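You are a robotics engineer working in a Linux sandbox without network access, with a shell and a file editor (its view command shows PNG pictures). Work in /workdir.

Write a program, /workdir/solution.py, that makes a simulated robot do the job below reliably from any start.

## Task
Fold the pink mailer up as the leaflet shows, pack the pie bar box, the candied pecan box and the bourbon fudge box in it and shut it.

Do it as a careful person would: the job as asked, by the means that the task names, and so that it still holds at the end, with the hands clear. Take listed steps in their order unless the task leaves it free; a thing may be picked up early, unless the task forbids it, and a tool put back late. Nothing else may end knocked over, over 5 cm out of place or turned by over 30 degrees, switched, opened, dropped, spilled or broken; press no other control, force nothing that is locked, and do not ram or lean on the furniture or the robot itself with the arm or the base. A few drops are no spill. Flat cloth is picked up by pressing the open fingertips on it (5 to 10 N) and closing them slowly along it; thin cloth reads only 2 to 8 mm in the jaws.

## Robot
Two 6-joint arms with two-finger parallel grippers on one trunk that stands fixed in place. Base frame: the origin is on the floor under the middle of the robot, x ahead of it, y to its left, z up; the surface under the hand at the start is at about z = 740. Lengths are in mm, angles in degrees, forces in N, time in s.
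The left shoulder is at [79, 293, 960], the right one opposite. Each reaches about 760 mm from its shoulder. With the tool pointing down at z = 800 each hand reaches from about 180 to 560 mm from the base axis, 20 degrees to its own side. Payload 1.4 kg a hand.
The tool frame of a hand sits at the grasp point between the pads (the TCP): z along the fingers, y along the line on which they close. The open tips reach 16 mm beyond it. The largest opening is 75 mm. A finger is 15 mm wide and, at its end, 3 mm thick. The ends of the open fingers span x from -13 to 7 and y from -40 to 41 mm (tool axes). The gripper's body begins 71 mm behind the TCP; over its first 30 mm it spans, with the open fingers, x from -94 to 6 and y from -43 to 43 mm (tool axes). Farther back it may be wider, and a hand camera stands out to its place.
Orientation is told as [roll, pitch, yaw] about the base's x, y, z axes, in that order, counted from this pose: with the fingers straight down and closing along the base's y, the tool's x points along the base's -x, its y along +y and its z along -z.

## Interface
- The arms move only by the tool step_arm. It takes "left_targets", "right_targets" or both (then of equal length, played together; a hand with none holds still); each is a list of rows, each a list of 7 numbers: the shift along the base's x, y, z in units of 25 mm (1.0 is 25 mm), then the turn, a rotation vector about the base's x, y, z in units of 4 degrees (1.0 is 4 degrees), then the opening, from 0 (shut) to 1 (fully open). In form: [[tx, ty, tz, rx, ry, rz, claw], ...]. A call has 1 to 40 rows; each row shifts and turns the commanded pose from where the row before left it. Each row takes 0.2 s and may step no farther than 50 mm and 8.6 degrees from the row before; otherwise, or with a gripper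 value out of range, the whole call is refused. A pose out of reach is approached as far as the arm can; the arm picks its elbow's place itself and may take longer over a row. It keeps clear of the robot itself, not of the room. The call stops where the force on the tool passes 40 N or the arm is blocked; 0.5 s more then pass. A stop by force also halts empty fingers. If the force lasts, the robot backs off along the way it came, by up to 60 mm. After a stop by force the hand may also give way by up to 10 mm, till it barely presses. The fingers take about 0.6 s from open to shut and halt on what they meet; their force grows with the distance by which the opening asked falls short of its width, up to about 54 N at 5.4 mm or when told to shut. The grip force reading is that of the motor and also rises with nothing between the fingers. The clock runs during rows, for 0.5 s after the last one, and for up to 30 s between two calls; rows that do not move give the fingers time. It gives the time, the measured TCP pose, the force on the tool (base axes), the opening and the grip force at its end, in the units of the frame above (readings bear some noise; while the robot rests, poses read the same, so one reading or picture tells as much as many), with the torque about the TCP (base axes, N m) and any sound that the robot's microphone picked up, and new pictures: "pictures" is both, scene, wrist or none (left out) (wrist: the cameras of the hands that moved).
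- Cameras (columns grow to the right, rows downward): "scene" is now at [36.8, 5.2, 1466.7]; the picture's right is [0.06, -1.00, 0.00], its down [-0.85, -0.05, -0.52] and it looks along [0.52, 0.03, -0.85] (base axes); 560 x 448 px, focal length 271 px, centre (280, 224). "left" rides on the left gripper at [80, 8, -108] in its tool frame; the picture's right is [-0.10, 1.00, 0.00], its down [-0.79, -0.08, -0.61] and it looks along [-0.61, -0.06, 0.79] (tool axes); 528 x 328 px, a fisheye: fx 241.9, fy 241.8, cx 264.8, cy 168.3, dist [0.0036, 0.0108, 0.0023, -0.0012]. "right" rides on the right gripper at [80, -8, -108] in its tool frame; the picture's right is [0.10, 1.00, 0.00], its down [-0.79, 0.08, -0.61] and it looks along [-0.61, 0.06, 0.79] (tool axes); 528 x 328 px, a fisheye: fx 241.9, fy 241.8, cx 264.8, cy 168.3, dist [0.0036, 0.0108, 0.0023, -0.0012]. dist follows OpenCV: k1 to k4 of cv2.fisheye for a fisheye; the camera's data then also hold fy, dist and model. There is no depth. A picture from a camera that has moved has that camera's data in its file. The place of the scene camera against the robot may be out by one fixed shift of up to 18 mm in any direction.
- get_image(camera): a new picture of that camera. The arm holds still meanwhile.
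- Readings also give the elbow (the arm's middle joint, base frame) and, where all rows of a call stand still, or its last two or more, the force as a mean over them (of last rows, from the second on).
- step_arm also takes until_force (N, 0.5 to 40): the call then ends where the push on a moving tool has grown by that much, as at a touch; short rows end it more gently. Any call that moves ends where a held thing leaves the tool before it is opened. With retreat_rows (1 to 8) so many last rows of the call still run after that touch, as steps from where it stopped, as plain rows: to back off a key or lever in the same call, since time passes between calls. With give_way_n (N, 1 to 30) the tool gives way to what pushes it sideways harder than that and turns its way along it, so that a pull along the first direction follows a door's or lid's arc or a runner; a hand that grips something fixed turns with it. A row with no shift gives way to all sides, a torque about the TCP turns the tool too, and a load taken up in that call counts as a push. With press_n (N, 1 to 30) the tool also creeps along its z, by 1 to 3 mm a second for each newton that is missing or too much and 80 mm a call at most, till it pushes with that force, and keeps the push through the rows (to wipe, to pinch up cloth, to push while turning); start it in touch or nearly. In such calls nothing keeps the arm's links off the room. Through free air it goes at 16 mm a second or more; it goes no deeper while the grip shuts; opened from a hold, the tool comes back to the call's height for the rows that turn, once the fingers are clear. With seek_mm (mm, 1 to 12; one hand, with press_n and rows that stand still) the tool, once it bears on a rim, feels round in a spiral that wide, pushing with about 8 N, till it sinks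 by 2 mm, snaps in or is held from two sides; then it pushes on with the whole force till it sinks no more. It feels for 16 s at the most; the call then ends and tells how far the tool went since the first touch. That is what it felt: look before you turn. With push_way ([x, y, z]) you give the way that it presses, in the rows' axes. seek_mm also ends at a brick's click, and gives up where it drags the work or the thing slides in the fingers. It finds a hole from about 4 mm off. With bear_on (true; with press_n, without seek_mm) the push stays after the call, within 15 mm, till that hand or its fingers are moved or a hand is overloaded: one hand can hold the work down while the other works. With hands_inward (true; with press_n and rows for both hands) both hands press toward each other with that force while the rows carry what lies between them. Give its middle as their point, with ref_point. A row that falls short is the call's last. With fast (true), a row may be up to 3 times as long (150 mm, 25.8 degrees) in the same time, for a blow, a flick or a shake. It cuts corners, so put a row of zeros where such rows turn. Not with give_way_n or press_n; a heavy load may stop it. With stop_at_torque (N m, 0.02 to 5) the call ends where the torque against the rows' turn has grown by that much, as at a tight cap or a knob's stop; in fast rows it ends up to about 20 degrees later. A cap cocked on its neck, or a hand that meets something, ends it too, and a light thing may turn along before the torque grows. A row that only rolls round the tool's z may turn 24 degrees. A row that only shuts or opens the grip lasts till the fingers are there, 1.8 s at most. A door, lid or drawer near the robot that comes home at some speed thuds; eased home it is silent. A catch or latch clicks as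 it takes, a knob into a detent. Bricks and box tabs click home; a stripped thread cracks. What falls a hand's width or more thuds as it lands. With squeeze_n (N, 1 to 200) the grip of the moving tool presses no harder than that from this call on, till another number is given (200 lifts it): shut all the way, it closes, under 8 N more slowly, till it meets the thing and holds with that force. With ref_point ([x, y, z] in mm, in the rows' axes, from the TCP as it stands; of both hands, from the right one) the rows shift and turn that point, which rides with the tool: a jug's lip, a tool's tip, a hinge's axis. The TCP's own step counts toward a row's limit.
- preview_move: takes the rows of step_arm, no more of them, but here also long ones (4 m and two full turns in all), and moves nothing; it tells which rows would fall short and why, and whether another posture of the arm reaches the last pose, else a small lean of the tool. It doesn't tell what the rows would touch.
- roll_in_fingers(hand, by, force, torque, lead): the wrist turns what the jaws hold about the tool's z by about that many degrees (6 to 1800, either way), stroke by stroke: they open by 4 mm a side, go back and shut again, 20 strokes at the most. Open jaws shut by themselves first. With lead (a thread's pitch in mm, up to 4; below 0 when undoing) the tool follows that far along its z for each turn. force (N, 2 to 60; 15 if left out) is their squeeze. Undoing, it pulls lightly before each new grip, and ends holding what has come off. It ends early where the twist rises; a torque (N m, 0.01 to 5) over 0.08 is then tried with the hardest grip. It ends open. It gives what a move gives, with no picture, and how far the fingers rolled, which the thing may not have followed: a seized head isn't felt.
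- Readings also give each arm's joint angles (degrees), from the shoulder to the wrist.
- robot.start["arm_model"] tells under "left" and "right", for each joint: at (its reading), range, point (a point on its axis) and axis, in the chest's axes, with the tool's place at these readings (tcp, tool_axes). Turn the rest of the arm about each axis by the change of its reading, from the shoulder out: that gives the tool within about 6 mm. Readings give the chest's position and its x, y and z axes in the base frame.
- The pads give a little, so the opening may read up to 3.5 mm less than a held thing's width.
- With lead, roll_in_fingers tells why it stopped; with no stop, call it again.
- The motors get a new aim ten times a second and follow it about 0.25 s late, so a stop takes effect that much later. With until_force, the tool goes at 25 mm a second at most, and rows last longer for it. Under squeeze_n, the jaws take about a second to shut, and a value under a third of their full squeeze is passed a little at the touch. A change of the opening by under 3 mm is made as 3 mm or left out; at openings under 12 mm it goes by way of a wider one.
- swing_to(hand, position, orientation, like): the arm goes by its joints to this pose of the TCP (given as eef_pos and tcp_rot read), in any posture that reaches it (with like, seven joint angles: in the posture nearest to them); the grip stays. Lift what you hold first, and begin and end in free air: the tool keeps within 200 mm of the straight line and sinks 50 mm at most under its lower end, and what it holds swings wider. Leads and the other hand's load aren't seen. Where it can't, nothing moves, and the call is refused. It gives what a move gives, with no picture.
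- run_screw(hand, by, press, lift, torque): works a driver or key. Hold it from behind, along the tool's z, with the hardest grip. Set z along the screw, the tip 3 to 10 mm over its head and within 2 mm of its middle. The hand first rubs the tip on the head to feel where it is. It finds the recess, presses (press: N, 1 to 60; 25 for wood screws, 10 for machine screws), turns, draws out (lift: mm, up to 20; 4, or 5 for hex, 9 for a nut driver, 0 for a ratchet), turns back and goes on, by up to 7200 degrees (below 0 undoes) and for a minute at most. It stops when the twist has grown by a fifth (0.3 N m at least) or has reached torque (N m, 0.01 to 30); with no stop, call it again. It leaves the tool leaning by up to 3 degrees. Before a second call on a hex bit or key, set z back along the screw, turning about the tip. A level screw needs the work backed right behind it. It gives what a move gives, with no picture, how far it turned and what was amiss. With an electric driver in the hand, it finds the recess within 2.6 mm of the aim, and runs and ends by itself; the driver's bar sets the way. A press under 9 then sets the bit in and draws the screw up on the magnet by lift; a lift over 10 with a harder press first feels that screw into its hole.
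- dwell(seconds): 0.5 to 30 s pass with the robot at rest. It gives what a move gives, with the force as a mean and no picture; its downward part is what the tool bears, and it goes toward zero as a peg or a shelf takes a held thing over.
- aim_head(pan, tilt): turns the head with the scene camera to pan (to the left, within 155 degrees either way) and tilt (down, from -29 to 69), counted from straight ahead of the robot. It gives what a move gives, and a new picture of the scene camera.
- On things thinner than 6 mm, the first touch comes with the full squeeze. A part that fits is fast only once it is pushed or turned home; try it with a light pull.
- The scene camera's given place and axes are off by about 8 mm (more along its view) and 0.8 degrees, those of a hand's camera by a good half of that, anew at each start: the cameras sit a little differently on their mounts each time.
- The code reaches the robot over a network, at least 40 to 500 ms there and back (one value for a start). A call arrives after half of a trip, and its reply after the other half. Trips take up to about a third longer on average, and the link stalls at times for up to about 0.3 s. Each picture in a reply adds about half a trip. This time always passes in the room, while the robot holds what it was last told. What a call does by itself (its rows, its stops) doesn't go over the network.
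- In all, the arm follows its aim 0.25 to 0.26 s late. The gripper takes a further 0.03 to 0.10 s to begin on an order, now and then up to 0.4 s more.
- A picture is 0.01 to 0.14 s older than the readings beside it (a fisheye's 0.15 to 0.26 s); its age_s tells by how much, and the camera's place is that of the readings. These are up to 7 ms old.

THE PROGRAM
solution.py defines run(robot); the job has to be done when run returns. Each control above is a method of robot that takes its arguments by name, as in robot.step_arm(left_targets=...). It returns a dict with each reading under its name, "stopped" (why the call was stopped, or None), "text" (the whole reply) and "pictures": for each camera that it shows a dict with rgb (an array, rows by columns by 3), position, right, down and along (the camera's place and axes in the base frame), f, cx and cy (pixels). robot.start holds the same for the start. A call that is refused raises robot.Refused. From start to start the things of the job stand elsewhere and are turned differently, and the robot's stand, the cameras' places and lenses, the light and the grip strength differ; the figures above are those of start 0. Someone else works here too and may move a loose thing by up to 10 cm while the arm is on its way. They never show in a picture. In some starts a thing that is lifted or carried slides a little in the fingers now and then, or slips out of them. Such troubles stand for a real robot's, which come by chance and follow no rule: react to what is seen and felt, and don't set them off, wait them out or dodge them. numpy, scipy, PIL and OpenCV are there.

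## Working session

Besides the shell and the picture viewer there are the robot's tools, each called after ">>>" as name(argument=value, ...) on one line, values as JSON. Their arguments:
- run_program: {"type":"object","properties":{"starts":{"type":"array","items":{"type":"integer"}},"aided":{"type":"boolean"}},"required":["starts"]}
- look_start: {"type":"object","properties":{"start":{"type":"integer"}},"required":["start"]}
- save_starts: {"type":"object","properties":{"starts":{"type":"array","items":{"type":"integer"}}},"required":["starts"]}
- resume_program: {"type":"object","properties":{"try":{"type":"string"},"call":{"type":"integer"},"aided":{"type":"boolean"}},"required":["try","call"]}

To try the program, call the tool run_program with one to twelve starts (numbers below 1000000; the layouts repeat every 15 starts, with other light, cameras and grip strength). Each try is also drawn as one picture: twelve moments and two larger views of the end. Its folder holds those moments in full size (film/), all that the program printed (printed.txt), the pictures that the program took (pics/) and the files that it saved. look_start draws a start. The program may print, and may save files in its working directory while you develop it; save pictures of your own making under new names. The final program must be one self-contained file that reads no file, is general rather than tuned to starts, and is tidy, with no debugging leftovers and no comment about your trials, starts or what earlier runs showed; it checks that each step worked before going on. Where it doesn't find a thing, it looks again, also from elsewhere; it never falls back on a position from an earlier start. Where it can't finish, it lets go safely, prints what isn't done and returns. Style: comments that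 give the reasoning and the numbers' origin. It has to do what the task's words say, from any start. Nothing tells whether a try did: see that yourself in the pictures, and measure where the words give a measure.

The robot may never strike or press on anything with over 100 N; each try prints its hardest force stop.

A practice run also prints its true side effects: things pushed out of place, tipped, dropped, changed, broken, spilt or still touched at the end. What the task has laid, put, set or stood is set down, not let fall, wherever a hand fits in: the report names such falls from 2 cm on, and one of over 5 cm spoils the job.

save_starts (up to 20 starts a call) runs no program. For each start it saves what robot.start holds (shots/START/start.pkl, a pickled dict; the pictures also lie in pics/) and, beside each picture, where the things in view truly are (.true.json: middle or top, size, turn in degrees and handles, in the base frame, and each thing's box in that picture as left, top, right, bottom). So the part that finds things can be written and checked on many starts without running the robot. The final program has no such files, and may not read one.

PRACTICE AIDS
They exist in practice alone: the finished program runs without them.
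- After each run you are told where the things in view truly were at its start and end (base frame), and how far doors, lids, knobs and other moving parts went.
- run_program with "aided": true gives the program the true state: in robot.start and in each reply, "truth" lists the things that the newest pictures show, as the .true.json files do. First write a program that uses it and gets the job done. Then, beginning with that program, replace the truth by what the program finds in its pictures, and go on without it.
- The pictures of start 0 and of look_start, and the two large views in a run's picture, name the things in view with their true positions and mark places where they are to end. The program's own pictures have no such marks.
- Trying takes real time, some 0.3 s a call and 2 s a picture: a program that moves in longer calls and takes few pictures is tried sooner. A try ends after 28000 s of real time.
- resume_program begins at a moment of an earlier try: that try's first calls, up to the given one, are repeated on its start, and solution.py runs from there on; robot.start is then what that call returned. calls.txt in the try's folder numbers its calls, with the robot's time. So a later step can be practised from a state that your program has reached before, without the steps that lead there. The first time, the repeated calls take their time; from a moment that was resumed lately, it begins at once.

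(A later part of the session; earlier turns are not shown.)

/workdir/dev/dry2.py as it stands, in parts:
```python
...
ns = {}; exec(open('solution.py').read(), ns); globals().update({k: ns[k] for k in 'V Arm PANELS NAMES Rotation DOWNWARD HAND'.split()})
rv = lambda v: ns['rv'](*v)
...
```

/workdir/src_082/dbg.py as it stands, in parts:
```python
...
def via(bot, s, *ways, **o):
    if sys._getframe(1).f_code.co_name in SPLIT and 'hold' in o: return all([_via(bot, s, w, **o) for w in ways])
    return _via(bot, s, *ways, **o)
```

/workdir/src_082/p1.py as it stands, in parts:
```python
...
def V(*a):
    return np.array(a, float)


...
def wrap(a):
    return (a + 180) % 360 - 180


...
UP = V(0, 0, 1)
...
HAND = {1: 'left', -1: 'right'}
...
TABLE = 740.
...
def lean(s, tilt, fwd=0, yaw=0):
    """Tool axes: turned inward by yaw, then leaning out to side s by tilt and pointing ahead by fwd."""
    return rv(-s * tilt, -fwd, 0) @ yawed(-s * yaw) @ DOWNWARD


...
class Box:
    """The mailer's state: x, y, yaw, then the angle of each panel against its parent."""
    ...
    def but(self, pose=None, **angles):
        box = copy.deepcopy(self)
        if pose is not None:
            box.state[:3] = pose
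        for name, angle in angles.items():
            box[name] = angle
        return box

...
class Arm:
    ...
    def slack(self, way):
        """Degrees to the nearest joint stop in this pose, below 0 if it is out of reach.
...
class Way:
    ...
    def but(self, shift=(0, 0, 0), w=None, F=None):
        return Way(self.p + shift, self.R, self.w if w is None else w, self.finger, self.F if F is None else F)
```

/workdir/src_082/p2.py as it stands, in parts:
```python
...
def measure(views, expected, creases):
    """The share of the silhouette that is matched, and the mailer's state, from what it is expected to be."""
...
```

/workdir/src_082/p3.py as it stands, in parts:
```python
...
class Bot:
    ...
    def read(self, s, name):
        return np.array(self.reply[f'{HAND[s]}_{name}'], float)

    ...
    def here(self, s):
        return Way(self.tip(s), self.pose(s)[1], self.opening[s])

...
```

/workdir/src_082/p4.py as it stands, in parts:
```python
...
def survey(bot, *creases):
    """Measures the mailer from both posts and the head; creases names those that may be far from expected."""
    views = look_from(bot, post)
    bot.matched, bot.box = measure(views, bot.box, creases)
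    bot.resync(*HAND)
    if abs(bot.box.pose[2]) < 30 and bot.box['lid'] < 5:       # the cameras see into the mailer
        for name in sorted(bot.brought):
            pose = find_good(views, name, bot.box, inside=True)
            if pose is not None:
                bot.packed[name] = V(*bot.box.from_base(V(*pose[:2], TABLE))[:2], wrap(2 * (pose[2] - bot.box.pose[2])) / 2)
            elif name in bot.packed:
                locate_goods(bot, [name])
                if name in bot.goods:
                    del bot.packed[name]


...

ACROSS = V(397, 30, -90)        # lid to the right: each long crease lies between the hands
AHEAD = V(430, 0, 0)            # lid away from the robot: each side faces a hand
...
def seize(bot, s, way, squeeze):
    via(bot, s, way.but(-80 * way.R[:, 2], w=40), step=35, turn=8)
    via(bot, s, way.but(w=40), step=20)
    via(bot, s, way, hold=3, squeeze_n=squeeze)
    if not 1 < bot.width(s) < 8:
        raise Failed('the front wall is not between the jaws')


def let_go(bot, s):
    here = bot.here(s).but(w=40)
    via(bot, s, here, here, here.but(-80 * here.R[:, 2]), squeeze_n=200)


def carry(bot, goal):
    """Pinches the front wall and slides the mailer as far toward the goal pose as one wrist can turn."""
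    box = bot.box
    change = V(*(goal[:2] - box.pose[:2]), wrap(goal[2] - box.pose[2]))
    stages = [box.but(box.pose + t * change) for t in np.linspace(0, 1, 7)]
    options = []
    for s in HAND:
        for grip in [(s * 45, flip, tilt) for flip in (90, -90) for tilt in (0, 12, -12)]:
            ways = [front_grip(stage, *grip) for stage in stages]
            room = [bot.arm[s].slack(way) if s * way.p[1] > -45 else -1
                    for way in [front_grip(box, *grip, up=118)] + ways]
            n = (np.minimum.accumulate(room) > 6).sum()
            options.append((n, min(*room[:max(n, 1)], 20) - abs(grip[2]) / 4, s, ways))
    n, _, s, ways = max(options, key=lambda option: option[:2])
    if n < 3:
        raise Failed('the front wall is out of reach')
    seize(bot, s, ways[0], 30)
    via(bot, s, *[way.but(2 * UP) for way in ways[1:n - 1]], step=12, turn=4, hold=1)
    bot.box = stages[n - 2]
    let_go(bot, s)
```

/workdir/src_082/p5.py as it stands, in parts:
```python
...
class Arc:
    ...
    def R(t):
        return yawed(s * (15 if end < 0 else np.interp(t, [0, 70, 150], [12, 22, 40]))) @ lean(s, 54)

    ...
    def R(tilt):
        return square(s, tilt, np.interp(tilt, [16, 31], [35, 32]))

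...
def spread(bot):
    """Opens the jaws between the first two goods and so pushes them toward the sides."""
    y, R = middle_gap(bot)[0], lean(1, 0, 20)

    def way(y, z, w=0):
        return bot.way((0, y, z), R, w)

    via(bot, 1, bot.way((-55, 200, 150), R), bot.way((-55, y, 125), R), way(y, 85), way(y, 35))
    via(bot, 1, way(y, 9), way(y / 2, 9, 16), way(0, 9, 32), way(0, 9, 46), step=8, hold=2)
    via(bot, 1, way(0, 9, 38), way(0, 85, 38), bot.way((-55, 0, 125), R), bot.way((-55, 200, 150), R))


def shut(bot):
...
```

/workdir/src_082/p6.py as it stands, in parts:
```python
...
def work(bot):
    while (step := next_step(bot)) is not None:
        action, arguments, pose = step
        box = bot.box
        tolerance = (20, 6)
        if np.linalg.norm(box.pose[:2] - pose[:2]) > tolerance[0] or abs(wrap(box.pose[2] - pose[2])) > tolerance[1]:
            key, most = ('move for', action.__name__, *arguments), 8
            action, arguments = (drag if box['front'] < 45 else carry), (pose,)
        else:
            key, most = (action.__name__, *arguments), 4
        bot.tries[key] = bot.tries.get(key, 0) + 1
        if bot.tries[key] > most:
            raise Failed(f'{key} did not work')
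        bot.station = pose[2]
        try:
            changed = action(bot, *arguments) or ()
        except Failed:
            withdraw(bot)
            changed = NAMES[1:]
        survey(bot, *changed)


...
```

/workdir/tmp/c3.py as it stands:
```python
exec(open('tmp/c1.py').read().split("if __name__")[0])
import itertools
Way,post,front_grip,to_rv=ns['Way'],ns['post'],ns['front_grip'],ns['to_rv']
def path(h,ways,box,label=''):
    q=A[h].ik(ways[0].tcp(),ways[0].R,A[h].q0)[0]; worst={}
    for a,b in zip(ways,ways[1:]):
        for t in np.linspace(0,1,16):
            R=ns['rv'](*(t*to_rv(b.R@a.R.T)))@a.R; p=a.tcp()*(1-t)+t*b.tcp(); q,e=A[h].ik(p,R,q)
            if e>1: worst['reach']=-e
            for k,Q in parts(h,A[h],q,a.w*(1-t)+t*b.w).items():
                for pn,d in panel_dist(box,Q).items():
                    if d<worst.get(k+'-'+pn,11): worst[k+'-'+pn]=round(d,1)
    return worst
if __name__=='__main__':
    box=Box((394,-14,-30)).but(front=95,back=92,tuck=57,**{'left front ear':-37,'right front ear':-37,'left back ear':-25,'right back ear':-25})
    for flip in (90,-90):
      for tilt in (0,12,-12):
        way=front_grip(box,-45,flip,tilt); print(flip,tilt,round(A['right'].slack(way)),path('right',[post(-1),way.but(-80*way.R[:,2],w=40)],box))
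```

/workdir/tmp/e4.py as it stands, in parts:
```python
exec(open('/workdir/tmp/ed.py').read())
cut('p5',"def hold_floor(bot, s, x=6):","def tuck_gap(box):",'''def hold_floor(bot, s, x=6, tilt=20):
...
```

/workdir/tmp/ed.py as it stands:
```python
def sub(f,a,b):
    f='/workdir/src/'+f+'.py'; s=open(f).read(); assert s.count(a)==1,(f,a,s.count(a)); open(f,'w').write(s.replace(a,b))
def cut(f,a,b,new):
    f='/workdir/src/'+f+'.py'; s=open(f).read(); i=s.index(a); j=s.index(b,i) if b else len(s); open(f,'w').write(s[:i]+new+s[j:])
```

```bash
cd /workdir && ./trs 082/10 178 202 'roll_side|right_back|click' 'li|tu|Lfe|Lbe|fr|Lwi|Rwi' 170 | tail -17; sed -n 1,200p runs/082_start10/printed.txt | tail -3 | cut -c1-200; ls runs/082_start10
```

```text
182 right_back_wall:1344 r[40,-107,52]F[-1,1,3]w34
183 right_back_wall:1345 r[42,-102,51]F[-2,1,0]w2 M[437,0,2] ba77 Rfe87 Rbe88 Rou20
184 right_back_wall:1346 r[38,-102,46]F[-7,0,16]w2 M[437,0,2] ba80 Rfe87 Rbe89 Rou20
185 right_back_wall:1348 r[-25,-105,114]F[2,1,-2]w34
186 roll_side:1375 r[-6,-215,16]F[2,-1,-2]w0
187 roll_side:1376 r[-7,-126,74]F[2,-2,-1]w65 M[437,0,2] Rfe89 Rbe89 Rou88 Rto5 Rin4
188 roll_side:1379 r[-7,-85,78]F[-2,-8,2]w65 M[439,2,3] Rfe95 Rbe91 Rou90 Rto33 Rin13
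189 roll_side:1380 r[-2,-81,55]F[-3,-8,5]w50 M[441,5,4] ba82 Rfe110 Rbe96 Rou91 Rto74 Rin19
190 roll_side:1381 l[-61,52,46]F[-0,0,0]w2 r[8,-80,26]F[0,-1,3]w40 STOP 9 : held
191 roll_side:1381 l[-63,54,43]F[2,2,17]w2 r[6,-76,21]F[-0,-6,4]w42
192 roll_side:1386 r[-6,-83,12]F[-1,-3,4]w37 M[442,5,4] ba84 Rfe90 Rbe89 Rou88 Rto82 Rin70
193 roll_side:1387 r[-4,-100,12]F[1,1,-1]w9 M[440,4,3] ba84 Rfe90 Rbe90 Rou90 Rto71 Rin109
194 roll_side:1388 r[-6,-94,30]F[2,2,-3]w17
195 roll_side:1389 r[-10,-99,30]F[2,2,-1]w8 M[440,3,3]t1 ba84 Rfe90 Rbe90 Rou90 Rto70 Rin111
196 roll_side:1391 r[-11,-100,20]F[-4,-2,21]w9 M[440,3,3] ba87 Rfe90 Rbe90 Rou90 Rto80 Rin100 heard: click, click
197 roll_side:1398 r[-51,-188,148]F[3,2,1]w0
== 202 roll_side[-1] M[439,3,3] ba87 Rfe90 Rbe90 Rou90 Rto79 Rin100 | m0.95 e[2,-1,0]
  ! 278 lower:965 stopped in row 8 (left hand): the force on the tool changed by as much as was asked; the commanded p
  ! 288 lower:965 stopped in row 8 (left hand): the force on the tool changed by as much as was asked; the commanded p
  ! 307 lower:965 stopped in row 8 (right hand): the force on the tool changed by as much as was asked; the commanded 
calls.txt
film
film.png
log.pkl
pics
printed.txt
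solution.py
trace.txt
```

```bash
cd /workdir && cat > tmp/e.py <<'E'
exec(open('/workdir/tmp/ed.py').read())
sub('p4',"""    bot.matched, bot.box = measure(views, bot.box, creases)
""","""    bot.matched, bot.box = measure(views, bot.box, creases)
    bot.box.state[2] = wrap(bot.box.state[2])
""")
sub('p4',"ACROSS = V(397, 30, -90) ","ACROSS = V(406, 30, -90) ")
sub('p4',"for tilt in (0, 12, -12)]:","for tilt in (0, 12, -12, 24, -24)]:")
sub('p4',"""    seize(bot, s, ways[0], 30)
    via(bot, s, *[way.but(2 * UP) for way in ways[1:n - 1]], step=12, turn=4, hold=1)
    bot.box = stages[n - 2]
    let_go(bot, s)
""","""
    def overhead(way):      # between its post and the wall the hand passes over the tuck flap, 230 mm high
        return way.but((TABLE + 250 - way.p[2]) * UP, w=40)

    via(bot, s, overhead(post(s)), overhead(ways[0]), step=35, turn=8, may_stop=True)
    seize(bot, s, ways[0], 30)
    via(bot, s, *[way.but(2 * UP) for way in ways[1:n - 1]], step=12, turn=4, hold=1)
    bot.box = stages[n - 2]
    let_go(bot, s)
    via(bot, s, overhead(bot.here(s)), overhead(post(s)), step=35, turn=8, may_stop=True)
""")
sub('p5',"""bot.way((-55, 0, 125), R), bot.way((-55, 200, 150), R))
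""","""bot.way((-55, 0, 125), R), bot.way((-55, 200, 150), R))
    bot.packed = {name: V(3, 53 * np.sign(pose[1] - y), 0) for name, pose in bot.packed.items()}
""")
sub('p6',"""        tolerance = (20, 6)
        if np.linalg.norm(box.pose[:2] - pose[:2]) > tolerance[0] or abs(wrap(box.pose[2] - pose[2])) > tolerance[1]:
""","""        # Lying across, the blank just fits between the robot's plate and the leaflet.
        tolerance = V(12 if pose is ACROSS else 20, 20, 6)
        if (abs(V(*(box.pose - pose)[:2], wrap(box.pose[2] - pose[2]))) > tolerance).any():
""")
E
python3 tmp/e.py; ./mk "" && time python3 dev/dry2.py 4 q 2>&1 | tail -30 | cut -c1-170
cat > tmp/c5.py <<'E'
exec(open('tmp/c3.py').read().split("if __name__=='__main__':\n    box")[0])
oh=lambda w: w.but((740+250-w.p[2])*ns['UP'],w=40)
for pose,s,lid in (((394,-14,-30),-1,0),((406,30,-90),1,0),((394,29,-58),1,-24),((430,0,0),-1,0),((430,0,10),1,0),((440,0,40),1,0)):
    box=Box(pose).but(front=92,back=92,tuck=45,lid=lid)
    for tilt in (0,12,-12,24,-24):
        way=front_grip(box,s*45,-s*90,tilt); h=HAND[s]
        if A[h].slack(way)>6: print(pose,tilt,round(A[h].slack(oh(way))),{k:float(v) for k,v in path(h,[post(s),oh(post(s)),oh(way),way.but(-80*way.R[:,2],w=40)],box).items()})
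E
python3 tmp/c5.py
```

```text
   park bou 528,-297,168 27 -> 420,-440,0
   park pie 386,239,52 27 -> 480,420,0
  ! crease_tuck:1216 ARMS 27@12 /13
  ! carry:1106 l lim3=80 0@9; l REACH -111@10 q=[25. 48. 29. 84. 91. 18.] /12
  ! carry:1111 l REACH -14@3 q=[ 30.  28.  63.  88.  89. 105.]; l lim3=80 0@3 /23
  ! carry:1106 l lim3=80 0@6; l REACH -47@6 q=[ 42.  38.  47.  88.  89. -63.] /7
  ! carry:1111 l REACH -100@3 q=[ 43.  48.  28.  88.  89. -47.]; l lim3=80 0@2 /11
  ! carry:1106 l lim3=80 0@7; l REACH -37@7 q=[ 45.  39.  45.  88.  91. -45.] /8
  ! carry:1111 l REACH -3@3 q=[ 50.  29.  62.  88.  91. -36.]; l lim3=80 0@3 /11
  ! carry:1106 l REACH -3@7 q=[ 50.  30.  61.  88.  91. -36.]; l lim3=80 0@7 /8
  ! carry:1111 l lim3=80 1@3 /11
  ! carry:1106 l REACH -75@7 q=[ 53.  39.  47.  88.  99. -40.]; l lim3=80 0@6 /8
  ! carry:1106 l lim3=80 0@14; l REACH -11@14 q=[24. 32. 57. 88. 89. 55.] /15
  ! carry:1111 l REACH -130@3 q=[23. 48. 29. 88. 89. 26.]; l lim3=80 0@2 /15
time 806 calls 300
(394, -14, -30) 0 -45 {'reach': -11.491729255459395}
(394, -14, -30) 12 12 {}
(394, -14, -30) -12 -201 {'reach': -3.184053974907361}
(394, -14, -30) 24 29 {}
(394, 29, -58) 0 -4 {'reach': -4.317990228752193}
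(394, 29, -58) 12 8 {}
(394, 29, -58) 24 15 {}
(430, 0, 0) 0 -86 {'reach': -4.03901689289728}
(430, 0, 0) 12 3 {}
(430, 0, 0) -12 -183 {'reach': -2.9944425807134056, 'tip-tuck': 0.1, 'finger-tuck': 1.7}
(430, 0, 0) 24 15 {}
(430, 0, 10) 0 -85 {'reach': -12.016319606085696}
(430, 0, 10) 12 -186 {'reach': -7.886205364235227, 'tip-tuck': 5.9, 'finger-tuck': 0.0, 'body-tuck': 8.4}
(430, 0, 10) -12 5 {}
(430, 0, 10) -24 20 {}
(440, 0, 40) 0 -135 {'reach': -8.457071318300383}
(440, 0, 40) -12 4 {}
(440, 0, 40) -24 27 {}
real	0m52.736s
user	0m52.766s
sys	0m0.131s
```

```bash
cd /workdir && cat > tmp/c5.py <<'E'
exec(open('tmp/c3.py').read().split("if __name__=='__main__':\n    box")[0])
UP=ns['UP']
for pose,s,lid in (((394,-14,-30),-1,0),((406,30,-90),1,0),((394,29,-58),1,-24),((430,0,0),-1,0),((430,0,10),1,0),((440,0,40),1,0),((385,0,-4),1,-24)):
    box=Box(pose).but(front=92,back=92,tuck=45,lid=lid)
    oh=lambda w: Way((*w.p[:2],990),ns['rv'](-s*20,-20,0)@w.R,40)
    for tilt in (0,12,-12,24,-24):
        way=front_grip(box,s*45,-s*90,tilt); h=HAND[s]; pre=way.but(-80*way.R[:,2],w=40)
        if min(A[h].slack(way),A[h].slack(pre))>6: print(pose,tilt,round(A[h].slack(oh(way))),{k:round(float(v)) for k,v in path(h,[post(s),post(s).but(30*UP),oh(way),pre],box).items()})
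E
python3 tmp/c5.py
```

```text
(394, -14, -30) 0 36 {}
(394, -14, -30) 12 50 {}
(394, -14, -30) 24 35 {}
(394, 29, -58) 0 5 {}
(394, 29, -58) 12 11 {}
(394, 29, -58) 24 16 {}
(430, 0, 0) 0 36 {}
(430, 0, 0) 12 47 {}
(430, 0, 0) 24 47 {}
(430, 0, 10) 0 35 {}
(430, 0, 10) -12 49 {}
(430, 0, 10) -24 44 {}
(440, 0, 40) 0 34 {}
(440, 0, 40) -12 54 {}
(440, 0, 40) -24 44 {}
(385, 0, -4) 0 37 {}
(385, 0, -4) 12 26 {}
(385, 0, -4) -12 47 {}
(385, 0, -4) -24 40 {}
```

```bash
cd /workdir && cat > tmp/e.py <<'E'
exec(open('/workdir/tmp/ed.py').read())
sub('p4',"""    def overhead(way):      # between its post and the wall the hand passes over the tuck flap, 230 mm high
        return way.but((TABLE + 250 - way.p[2]) * UP, w=40)

    via(bot, s, overhead(post(s)), overhead(ways[0]), step=35, turn=8, may_stop=True)
""","""    def overhead(way):
        \"\"\"Higher than the tuck flap (230 mm), which the hand must pass; up there the wrist has to lean.\"\"\"
        return Way((*way.p[:2], TABLE + 250), rv(-s * 20, -20, 0) @ way.R, 40)

    via(bot, s, post(s).but(30 * UP), overhead(ways[0]), step=35, turn=8, may_stop=True)
""")
sub('p4',"overhead(bot.here(s)), overhead(post(s)), step","overhead(bot.here(s)), post(s).but(30 * UP), step")
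E
python3 tmp/e.py; ./mk "" && time python3 dev/dry2.py 4 q 2>&1 | tail -30 | cut -c1-170; ./mk "CHEAT=False; FILM=('shut','roll_side','right_back_wall')"
```

```text
   park bou 528,-297,168 27 -> 420,-440,0
   park pie 386,239,52 27 -> 480,420,0
  ! crease_tuck:1217 ARMS 27@12 /13
time 805 calls 300
real	0m54.812s
user	0m54.888s
sys	0m0.113s
```

>>> run_program(starts=[1,3,6,8,11,12,17,24,29,20], aided=true)

```text
start 1: the program ran to its end; ended at 1414 s after 361 calls; force stops 0; side effects: none; picture: runs/083_start1/film.png
truly, at the start (base frame, mm): pink mailer middle [386.0, 111.0, 741.0], turned -154.0 degrees; pie bar box middle [444.0, 466.0, 750.0], turned -123.0 degrees; pink mailer inside top [388.0, 107.0, 743.0], turned -154.0 degrees; candied pecan box middle [369.0, 318.0, 750.0], turned 156.0 degrees; bourbon fudge box middle [318.0, -193.0, 750.0], turned 99.0 degrees; pink mailer right back ear middle [311.0, -30.0, 741.0], turned to 0.0 degrees (shut 90.0, open 0.0); pink mailer right outer wall middle [264.0, 52.0, 741.0], turned to -0.0 degrees (shut 90.0, open 0.0); pink mailer right wall top middle [233.0, 37.0, 741.0], turned to -0.0 degrees (shut 90.0, open 0.0); pink mailer right inner wall middle [202.0, 23.0, 741.0], turned to -0.0 degrees (shut 90.0, open 0.0); pink mailer right lid wing middle [364.0, -111.0, 741.0], turned to 0.0 degrees (shut 90.0, open 0.0); pink mailer back wall middle [427.0, 24.0, 741.0], turned to -0.0 degrees (shut 90.0, open 0.0); pink mailer right front ear middle [229.0, 140.0, 741.0], turned to -0.0 degrees (shut 90.0, open 0.0); pink mailer front wall middle [345.0, 197.0, 741.0], turned to 0.0 degrees (shut 90.0, open 0.0); pink mailer lid middle [468.0, -60.0, 741.0],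 turned to -0.0 degrees (shut 90.0, open 0.0); pink mailer left front ear middle [461.0, 251.0, 741.0], turned to -0.0 degrees (shut 90.0, open 0.0); pink mailer tuck flap middle [507.0, -142.0, 741.0], turned to -0.0 degrees (shut 90.0, open 0.0)
truly, at the end (base frame, mm): pink mailer front wall middle [397.0, 96.0, 773.0], turned to 89.2 degrees (shut 90.0, open 0.0); pink mailer tuck flap middle [397.0, 93.0, 773.0], turned to 89.3 degrees (shut 90.0, open 0.0); pink mailer lid middle [401.0, 31.0, 803.0], turned to 90.3 degrees (shut 90.0, open 0.0); pink mailer left wall top middle [501.0, 38.0, 805.0], turned to 84.4 degrees (shut 90.0, open 0.0); pink mailer right wall top middle [301.0, 25.0, 805.0], turned to 83.1 degrees (shut 90.0, open 0.0); pink mailer back wall middle [405.0, -32.0, 773.0], turned to 91.2 degrees (shut 90.0, open 0.0); pink mailer right lid wing middle [313.0, 26.0, 780.0], turned to 98.8 degrees (shut 90.0, open 0.0); pink mailer left inner wall middle [497.0, 38.0, 774.0], turned to 94.9 degrees (shut 90.0, open 0.0); pink mailer right inner wall middle [305.0, 25.0, 774.0], turned to 96.2 degrees (shut 90.0, open 0.0); pink mailer left outer wall middle [505.0, 38.0, 773.0], turned to 89.6 degrees (shut 90.0, open 0.0); pink mailer right outer wall middle [298.0, 25.0, 773.0], turned to 89.6 degrees (shut 90.0, open 0.0)
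truly, parts that move: pink mailer right back ear turns from 90 (shut) to 0 (open) degrees: 0 at the start, -58.4 to 157.8 on the way, 89.6 at the end; pink mailer right outer wall turns from 90 (shut) to 0 (open) degrees: -0 at the start, -0.1 to 90.4 on the way, 89.6 at the end; pink mailer right wall top turns from 90 (shut) to 0 (open) degrees: -0 at the start, -0 to 99.3 on the way, 83.1 at the end; pink mailer right inner wall turns from 90 (shut) to 0 (open) degrees: -0 at the start, -0 to 109.8 on the way, 96.2 at the end; pink mailer right lid wing turns from 90 (shut) to 0 (open) degrees: 0 at the start, 0 to 172 on the way, 98.8 at the end; pink mailer back wall turns from 90 (shut) to 0 (open) degrees: -0 at the start, -0.8 to 156.4 on the way, 91.2 at the end; pink mailer right front ear turns from 90 (shut) to 0 (open) degrees: -0 at the start, -68.7 to 170.7 on the way, 89.6 at the end; pink mailer front wall turns from 90 (shut) to 0 (open) degrees: 0 at the start, 0 to 159.1 on the way, 89.2 at the end
  ! 23 lower:966 stopped in row 5 (left hand): the force on the tool changed by as much as was asked; the commanded p
  ! 32 lower:966 stopped in row 5 (right hand): the force on the tool changed by as much as was asked; the commanded 
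  ! 152 let_go:1083 left hand out of reach, approached as far as the arm can: row 5 (row 5: joint 4 at its end (1 is at 
  FAILED 152 carry[] FAILED out of reach
  ! 154 withdraw:855 left hand out of reach, approached as far as the arm can: row 1 (row 1: joint 4 at its end (1 is at 
  ! 308 lower:966 stopped in row 8 (left hand): the force on the tool changed by as much as was asked; the commanded p
  ! 319 lower:966 stopped in row 8 (left hand): the force on the tool changed by as much as was asked; the commanded p
  ! 333 lower:966 stopped in row 8 (right hand): the force on the tool changed by as much as was asked; the commanded

start 3: the program ran to its end; ended at 963 s after 313 calls; force stops 0; side effects: none; picture: runs/083_start3/film.png
truly, at the start (base frame, mm): pink mailer middle [358.0, 141.0, 741.0], turned -97.0 degrees; pie bar box middle [598.0, 341.0, 750.0], turned -14.0 degrees; pink mailer inside top [362.0, 141.0, 743.0], turned -97.0 degrees; candied pecan box middle [505.0, 542.0, 750.0], turned -119.0 degrees; bourbon fudge box middle [289.0, -182.0, 750.0], turned 113.0 degrees; pink mailer right front ear middle [249.0, 25.0, 741.0], turned to -0.0 degrees (shut 90.0, open 0.0); pink mailer left front ear middle [279.0, 280.0, 741.0], turned to -0.0 degrees (shut 90.0, open 0.0); pink mailer right outer wall middle [342.0, 7.0, 741.0], turned to 0.0 degrees (shut 90.0, open 0.0); pink mailer right wall top middle [338.0, -27.0, 741.0], turned to 0.0 degrees (shut 90.0, open 0.0); pink mailer left wall top middle [378.0, 310.0, 741.0], turned to 0.0 degrees (shut 90.0, open 0.0); pink mailer left outer wall middle [374.0, 275.0, 741.0], turned to 0.0 degrees (shut 90.0, open 0.0); pink mailer left inner wall middle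 [382.0, 344.0, 741.0], turned to 0.0 degrees (shut 90.0, open 0.0); pink mailer right inner wall middle [334.0, -61.0, 741.0], turned to 0.0 degrees (shut 90.0, open 0.0); pink mailer front wall middle [263.0, 152.0, 741.0], turned to 0.0 degrees (shut 90.0, open 0.0); pink mailer right back ear middle [437.0, 3.0, 741.0], turned to 0.0 degrees (shut 90.0, open 0.0); pink mailer left back ear middle [467.0, 258.0, 741.0], turned to 0.0 degrees (shut 90.0, open 0.0)
truly, at the end (base frame, mm): pink mailer middle [391.0, -7.0, 741.0], turned -95.0 degrees; pie bar box middle [402.0, 45.0, 753.0], turned -99.0 degrees; pink mailer inside top [395.0, -7.0, 743.0], turned -95.0 degrees; candied pecan box middle [390.0, -60.0, 753.0], turned -92.0 degrees; bourbon fudge box middle [413.0, -446.0, 750.0], turned 89.0 degrees; pink mailer right lid wing middle [456.0, -101.0, 872.0], turned to 98.2 degrees (shut 90.0, open 0.0); pink mailer left lid wing middle [472.0, 75.0, 872.0], turned to 98.0 degrees (shut 90.0, open 0.0); pink mailer right wall top middle [383.0, -107.0, 805.0], turned to 82.9 degrees (shut 90.0, open 0.0); pink mailer left wall top middle [400.0, 93.0, 805.0], turned to 82.9 degrees (shut 90.0, open 0.0); pink mailer right outer wall middle [382.0, -110.0, 773.0], turned to 89.6 degrees (shut 90.0, open 0.0); pink mailer right inner wall middle [383.0, -103.0, 774.0], turned to 96.4 degrees (shut 90.0, open 0.0); pink mailer left outer wall middle [400.0, 96.0, 773.0], turned to 89.6 degrees (shut 90.0, open 0.0); pink mailer left inner wall middle [399.0, 89.0, 774.0], turned to 96.4 degrees (shut 90.0, open 0.0); pink mailer tuck flap middle [503.0, -16.0, 942.0], turned to 45.0 degrees (shut 90.0, open 0.0); pink mailer lid middle [484.0, -15.0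, 860.0], turned to -26.2 degrees (shut 90.0, open 0.0); pink mailer front wall middle [328.0, -1.0, 773.0], turned to 90.4 degrees (shut 90.0, open 0.0)
truly, parts that move: pink mailer right front ear turns from 90 (shut) to 0 (open) degrees: -0 at the start, -70.1 to 171.4 on the way, 89.6 at the end; pink mailer left front ear turns from 90 (shut) to 0 (open) degrees: -0 at the start, -70.1 to 158.9 on the way, 89.6 at the end; pink mailer right outer wall turns from 90 (shut) to 0 (open) degrees: 0 at the start, -0.2 to 90.5 on the way, 89.6 at the end; pink mailer right wall top turns from 90 (shut) to 0 (open) degrees: 0 at the start, 0 to 98.5 on the way, 82.9 at the end; pink mailer left wall top turns from 90 (shut) to 0 (open) degrees: 0 at the start, -0.4 to 99.3 on the way, 82.9 at the end; pink mailer left outer wall turns from 90 (shut) to 0 (open) degrees: 0 at the start, -0.1 to 90.4 on the way, 89.6 at the end; pink mailer left inner wall turns from 90 (shut) to 0 (open) degrees: 0 at the start, 0 to 109.4 on the way, 96.4 at the end; pink mailer right inner wall turns from 90 (shut) to 0 (open) degrees: 0 at the start, 0 to 109.8 on the way, 96.4 at the end
  ! 23 lower:966 stopped in row 5 (left hand): the force on the tool changed by as much as was asked; the commanded p
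  ! 285 lower:966 stopped in row 8 (left hand): the force on the tool changed by as much as was asked; the commanded p
  ! 295 lower:966 stopped in row 8 (left hand): the force on the tool changed by as much as was asked; the commanded p
Not finished: ('spread',) did not work

start 6: the program ran to its end; ended at 1062 s after 325 calls; force stops 0; side effects: none; picture: runs/083_start6/film.png
truly, at the start (base frame, mm): pink mailer middle [335.0, -20.0, 741.0], turned 25.0 degrees; pie bar box middle [303.0, 427.0, 750.0], turned 164.0 degrees; pink mailer inside top [334.0, -16.0, 743.0], turned 25.0 degrees; candied pecan box middle [474.0, 373.0, 750.0], turned -135.0 degrees; bourbon fudge box middle [305.0, -387.0, 750.0], turned -121.0 degrees; pink mailer right lid wing middle [360.0, 202.0, 741.0], turned to 0.0 degrees (shut 90.0, open 0.0); pink mailer front wall middle [375.0, -106.0, 741.0], turned to 0.0 degrees (shut 90.0, open 0.0); pink mailer left front ear middle [258.0, -159.0, 741.0], turned to -0.0 degrees (shut 90.0, open 0.0); pink mailer left outer wall middle [213.0, -77.0, 741.0], turned to -0.0 degrees (shut 90.0, open 0.0); pink mailer right back ear middle [413.0, 120.0, 741.0], turned to 0.0 degrees (shut 90.0, open 0.0); pink mailer left wall top middle [181.0, -91.0, 741.0], turned to -0.0 degrees (shut 90.0, open 0.0); pink mailer tuck flap middle [218.0, 234.0, 741.0], turned to -0.0 degrees (shut 90.0, open 0.0); pink mailer lid middle [256.0, 152.0, 741.0], turned to -0.0 degrees (shut 90.0, open 0.0); pink mailer back wall middle [295.0, 67.0, 741.0], turned to -0.0 degrees (shut 90.0, open 0.0); pink mailer right front ear middle [492.0, -51.0, 741.0], turned to -0.0 degrees (shut 90.0, open 0.0); pink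 mailer left back ear middle [179.0, 12.0, 741.0], turned to 0.0 degrees (shut 90.0, open 0.0)
truly, at the end (base frame, mm): pink mailer middle [446.0, 11.0, 741.0], turned -86.0 degrees; pie bar box middle [303.0, 427.0, 750.0], turned 164.0 degrees; pink mailer inside top [450.0, 11.0, 743.0], turned -86.0 degrees; candied pecan box middle [483.0, 421.0, 750.0], turned -89.0 degrees; bourbon fudge box middle [436.0, -439.0, 750.0], turned -89.0 degrees; pink mailer left lid wing middle [513.0, 131.0, 868.0], turned to 0.0 degrees (shut 90.0, open 0.0); pink mailer right wall top middle [455.0, -131.0, 795.0], turned to 37.5 degrees (shut 90.0, open 0.0); pink mailer right lid wing middle [528.0, -99.0, 868.0], turned to -0.7 degrees (shut 90.0, open 0.0); pink mailer right inner wall middle [453.0, -101.0, 807.0], turned to 73.4 degrees (shut 90.0, open 0.0); pink mailer left inner wall middle [433.0, 215.0, 742.0], turned to -0.0 degrees (shut 90.0, open 0.0); pink mailer left wall top middle [435.0, 181.0, 742.0], turned to -0.1 degrees (shut 90.0, open 0.0); pink mailer left front ear middle [403.0, 110.0, 773.0], turned to 86.1 degrees (shut 90.0, open 0.0); pink mailer right outer wall middle [454.0, -111.0, 766.0], turned to 51.8 degrees (shut 90.0, open 0.0); pink mailer right front ear middle [416.0, -91.0, 773.0], turned to 88.7 degrees (shut 90.0, open 0.0); pink mailer left back ear middle [476.0, 116.0, 773.0], turned to 83.9 degrees (shut 90.0, open 0.0); pink mailer left outer wall middle [437.0, 146.0, 742.0], turned to 0.2 degrees (shut 90.0, open 0.0)
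truly, parts that move: pink mailer right lid wing turns from 90 (shut) to 0 (open) degrees: 0 at the start, -0.8 to 0.3 on the way, -0.7 at the end; pink mailer front wall turns from 90 (shut) to 0 (open) degrees: 0 at the start, 0 to 159.4 on the way, 87.7 at the end; pink mailer left front ear turns from 90 (shut) to 0 (open) degrees: -0 at the start, -71.7 to 159.7 on the way, 86.1 at the end; pink mailer left outer wall turns from 90 (shut) to 0 (open) degrees: -0 at the start, -0.1 to 0.9 on the way, 0.2 at the end; pink mailer right back ear turns from 90 (shut) to 0 (open) degrees: 0 at the start, -65.8 to 160.9 on the way, 90 at the end; pink mailer left wall top turns from 90 (shut) to 0 (open) degrees: -0 at the start, -0.2 to -0 on the way, -0.1 at the end; pink mailer tuck flap turns from 90 (shut) to 0 (open) degrees: -0 at the start, -0 to 111.2 on the way, 46.8 at the end; pink mailer lid turns from 90 (shut) to 0 (open) degrees: -0 at the start, -18.9 to 28.5 on the way, -2.9 at the end
  ! 32 lower:966 stopped in row 5 (left hand): the force on the tool changed by as much as was asked; the commanded p
Not finished: ('roll_side', -1) did not work

start 8: the program ran to its end; ended at 1184 s after 358 calls; force stops 0; side effects: none; picture: runs/083_start8/film.png
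truly, at the start (base frame, mm): pink mailer middle [437.0, -52.0, 741.0], turned -42.0 degrees; pie bar box middle [237.0, 274.0, 750.0], turned 157.0 degrees; pink mailer inside top [440.0, -49.0, 743.0], turned -42.0 degrees; candied pecan box middle [506.0, 309.0, 750.0], turned 3.0 degrees; bourbon fudge box middle [277.0, -392.0, 750.0], turned -134.0 degrees; pink mailer left back ear middle [404.0, 104.0, 741.0], turned to 0.0 degrees (shut 90.0, open 0.0); pink mailer left inner wall middle [285.0, 84.0, 741.0], turned to 0.0 degrees (shut 90.0, open 0.0); pink mailer left wall top middle [310.0, 61.0, 741.0], turned to 0.0 degrees (shut 90.0, open 0.0); pink mailer left lid wing middle [478.0, 167.0, 741.0], turned to 0.0 degrees (shut 90.0, open 0.0); pink mailer left outer wall middle [336.0, 38.0, 741.0], turned to 0.0 degrees (shut 90.0, open 0.0); pink mailer front wall middle [374.0, -123.0, 741.0], turned to 0.0 degrees (shut 90.0, open 0.0); pink mailer left front ear middle [278.0, -37.0, 741.0], turned to -0.0 degrees (shut 90.0, open 0.0); pink mailer back wall middle [501.0, 19.0, 741.0], turned to -0.0 degrees (shut 90.0, open 0.0); pink mailer lid middle [563.0, 89.0, 741.0], turned to 0.0 degrees (shut 90.0, open 0.0); pink mailer right front ear middle [470.0, -208.0, 741.0], turned to -0.0 degrees (shut 90.0, open 0.0); pink mailer tuck flap middle [623.0, 157.0, 741.0], turned to -0.0 degrees (shut 90.0, open 0.0)
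truly, at the end (base frame, mm): pink mailer front wall middle [389.0, 104.0, 773.0], turned to 89.3 degrees (shut 90.0, open 0.0); pink mailer tuck flap middle [389.0, 101.0, 772.0], turned to 88.5 degrees (shut 90.0, open 0.0); pink mailer lid middle [393.0, 39.0, 802.0], turned to 91.1 degrees (shut 90.0, open 0.0); pink mailer left wall top middle [493.0, 46.0, 805.0], turned to 82.4 degrees (shut 90.0, open 0.0); pink mailer right wall top middle [293.0, 33.0, 805.0], turned to 82.7 degrees (shut 90.0, open 0.0); pink mailer left inner wall middle [489.0, 46.0, 774.0], turned to 96.9 degrees (shut 90.0, open 0.0); pink mailer right inner wall middle [297.0, 33.0, 774.0], turned to 96.5 degrees (shut 90.0, open 0.0); pink mailer back wall middle [397.0, -24.0, 773.0], turned to 91.0 degrees (shut 90.0, open 0.0); pink mailer left outer wall middle [496.0, 46.0, 773.0], turned to 89.6 degrees (shut 90.0, open 0.0); pink mailer right outer wall middle [290.0, 33.0, 773.0], turned to 89.6 degrees (shut 90.0, open 0.0)
truly, parts that move: pink mailer left back ear turns from 90 (shut) to 0 (open) degrees: 0 at the start, -71.4 to 157.1 on the way, 89.6 at the end; pink mailer left inner wall turns from 90 (shut) to 0 (open) degrees: 0 at the start, 0 to 107.9 on the way, 96.9 at the end; pink mailer left wall top turns from 90 (shut) to 0 (open) degrees: 0 at the start, -0.1 to 99.3 on the way, 82.4 at the end; pink mailer left lid wing turns from 90 (shut) to 0 (open) degrees: 0 at the start, 0 to 172 on the way, 98.6 at the end; pink mailer left outer wall turns from 90 (shut) to 0 (open) degrees: 0 at the start, 0 to 90.4 on the way, 89.6 at the end; pink mailer front wall turns from 90 (shut) to 0 (open) degrees: 0 at the start, 0 to 152.3 on the way, 89.3 at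 the end; pink mailer left front ear turns from 90 (shut) to 0 (open) degrees: -0 at the start, -49 to 158.4 on the way, 89.6 at the end; pink mailer back wall turns from 90 (shut) to 0 (open) degrees: -0 at the start, -0.7 to 160.1 on the way, 91 at the end
  FAILED 34 park['candied pecan'] FAILED the good is not in the hand, or it met something
  ! 301 lower:966 stopped in row 8 (left hand): the force on the tool changed by as much as was asked; the commanded p
  ! 313 lower:966 stopped in row 8 (left hand): the force on the tool changed by as much as was asked; the commanded p
  ! 329 lower:966 stopped in row 8 (right hand): the force on the tool changed by as much as was asked; the commanded

start 11: the program ran to its end; ended at 851 s after 308 calls; force stops 0; side effects: none; picture: runs/083_start11/film.png
truly, at the start (base frame, mm): pink mailer middle [459.0, 104.0, 741.0], turned -45.0 degrees; pie bar box middle [402.0, 491.0, 750.0], turned 166.0 degrees; pink mailer inside top [462.0, 106.0, 743.0], turned -45.0 degrees; candied pecan box middle [571.0, 464.0, 750.0], turned 81.0 degrees; bourbon fudge box middle [499.0, -405.0, 750.0], turned 1.0 degrees; pink mailer front wall middle [392.0, 36.0, 741.0], turned to 0.0 degrees (shut 90.0, open 0.0); pink mailer left inner wall middle [315.0, 248.0, 741.0], turned to 0.0 degrees (shut 90.0, open 0.0); pink mailer left wall top middle [339.0, 224.0, 741.0], turned to 0.0 degrees (shut 90.0, open 0.0); pink mailer left front ear middle [302.0, 128.0, 741.0], turned to -0.0 degrees (shut 90.0, open 0.0); pink mailer left back ear middle [435.0, 261.0, 741.0], turned to 0.0 degrees (shut 90.0, open 0.0); pink mailer left outer wall middle [364.0, 199.0, 741.0], turned to 0.0 degrees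 (shut 90.0, open 0.0); pink mailer right front ear middle [483.0, -54.0, 741.0], turned to -0.0 degrees (shut 90.0, open 0.0); pink mailer left lid wing middle [513.0, 320.0, 741.0], turned to 0.0 degrees (shut 90.0, open 0.0); pink mailer back wall middle [527.0, 171.0, 741.0], turned to -0.0 degrees (shut 90.0, open 0.0); pink mailer right outer wall middle [554.0, 8.0, 741.0], turned to 0.0 degrees (shut 90.0, open 0.0); pink mailer right wall top middle [579.0, -17.0, 741.0], turned to 0.0 degrees (shut 90.0, open 0.0)
truly, at the end (base frame, mm): pink mailer middle [453.0, 12.0, 741.0], turned -88.0 degrees; pie bar box middle [402.0, 491.0, 750.0], turned 166.0 degrees; pink mailer inside top [457.0, 12.0, 743.0], turned -88.0 degrees; bourbon fudge box middle [432.0, -430.0, 750.0], turned 91.0 degrees; pink mailer right wall top middle [457.0, -131.0, 794.0], turned to 36.9 degrees (shut 90.0, open 0.0); pink mailer left lid wing middle [528.0, 130.0, 867.0], turned to 0.2 degrees (shut 90.0, open 0.0); pink mailer right lid wing middle [536.0, -101.0, 867.0], turned to 0.1 degrees (shut 90.0, open 0.0); pink mailer right inner wall middle [457.0, -101.0, 807.0], turned to 73.3 degrees (shut 90.0, open 0.0); pink mailer left inner wall middle [446.0, 216.0, 742.0], turned to 0.0 degrees (shut 90.0, open 0.0); pink mailer left front ear middle [412.0, 113.0, 774.0], turned to 85.6 degrees (shut 90.0, open 0.0); pink mailer left wall top middle [447.0, 182.0, 742.0], turned to -0.1 degrees (shut 90.0, open 0.0); pink mailer right outer wall middle [457.0, -111.0, 766.0], turned to 51.5 degrees (shut 90.0, open 0.0); pink mailer right front ear middle [419.0, -90.0, 774.0], turned to 88.7 degrees (shut 90.0, open 0.0); pink mailer left outer wall middle [448.0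, 147.0, 742.0], turned to 0.1 degrees (shut 90.0, open 0.0); pink mailer left back ear middle [489.0, 119.0, 775.0], turned to 78.4 degrees (shut 90.0, open 0.0); pink mailer right back ear middle [496.0, -91.0, 775.0], turned to 81.7 degrees (shut 90.0, open 0.0)
truly, parts that move: pink mailer front wall turns from 90 (shut) to 0 (open) degrees: 0 at the start, -0.1 to 157.2 on the way, 85.9 at the end; pink mailer left inner wall turns from 90 (shut) to 0 (open) degrees: 0 at the start, 0 to 0.2 on the way, 0 at the end; pink mailer left wall top turns from 90 (shut) to 0 (open) degrees: 0 at the start, -0.2 to 0 on the way, -0.1 at the end; pink mailer left front ear turns from 90 (shut) to 0 (open) degrees: -0 at the start, -62.1 to 160.1 on the way, 85.6 at the end; pink mailer left back ear turns from 90 (shut) to 0 (open) degrees: 0 at the start, -33.8 to 151.2 on the way, 78.4 at the end; pink mailer left outer wall turns from 90 (shut) to 0 (open) degrees: 0 at the start, 0 to 0.8 on the way, 0.1 at the end; pink mailer right front ear turns from 90 (shut) to 0 (open) degrees: -0 at the start, -62.1 to 169.3 on the way, 88.7 at the end; pink mailer left lid wing turns from 90 (shut) to 0 (open) degrees: 0 at the start, 0 to 0.2 on the way, 0.2 at the end
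  ! 23 lower:966 stopped in row 5 (right hand): the force on the tool changed by as much as was asked; the commanded 
Not finished: ('roll_side', -1) did not work

start 12: the program ran to its end; ended at 923 s after 336 calls; force stops 0; side effects: none; picture: runs/083_start12/film.png
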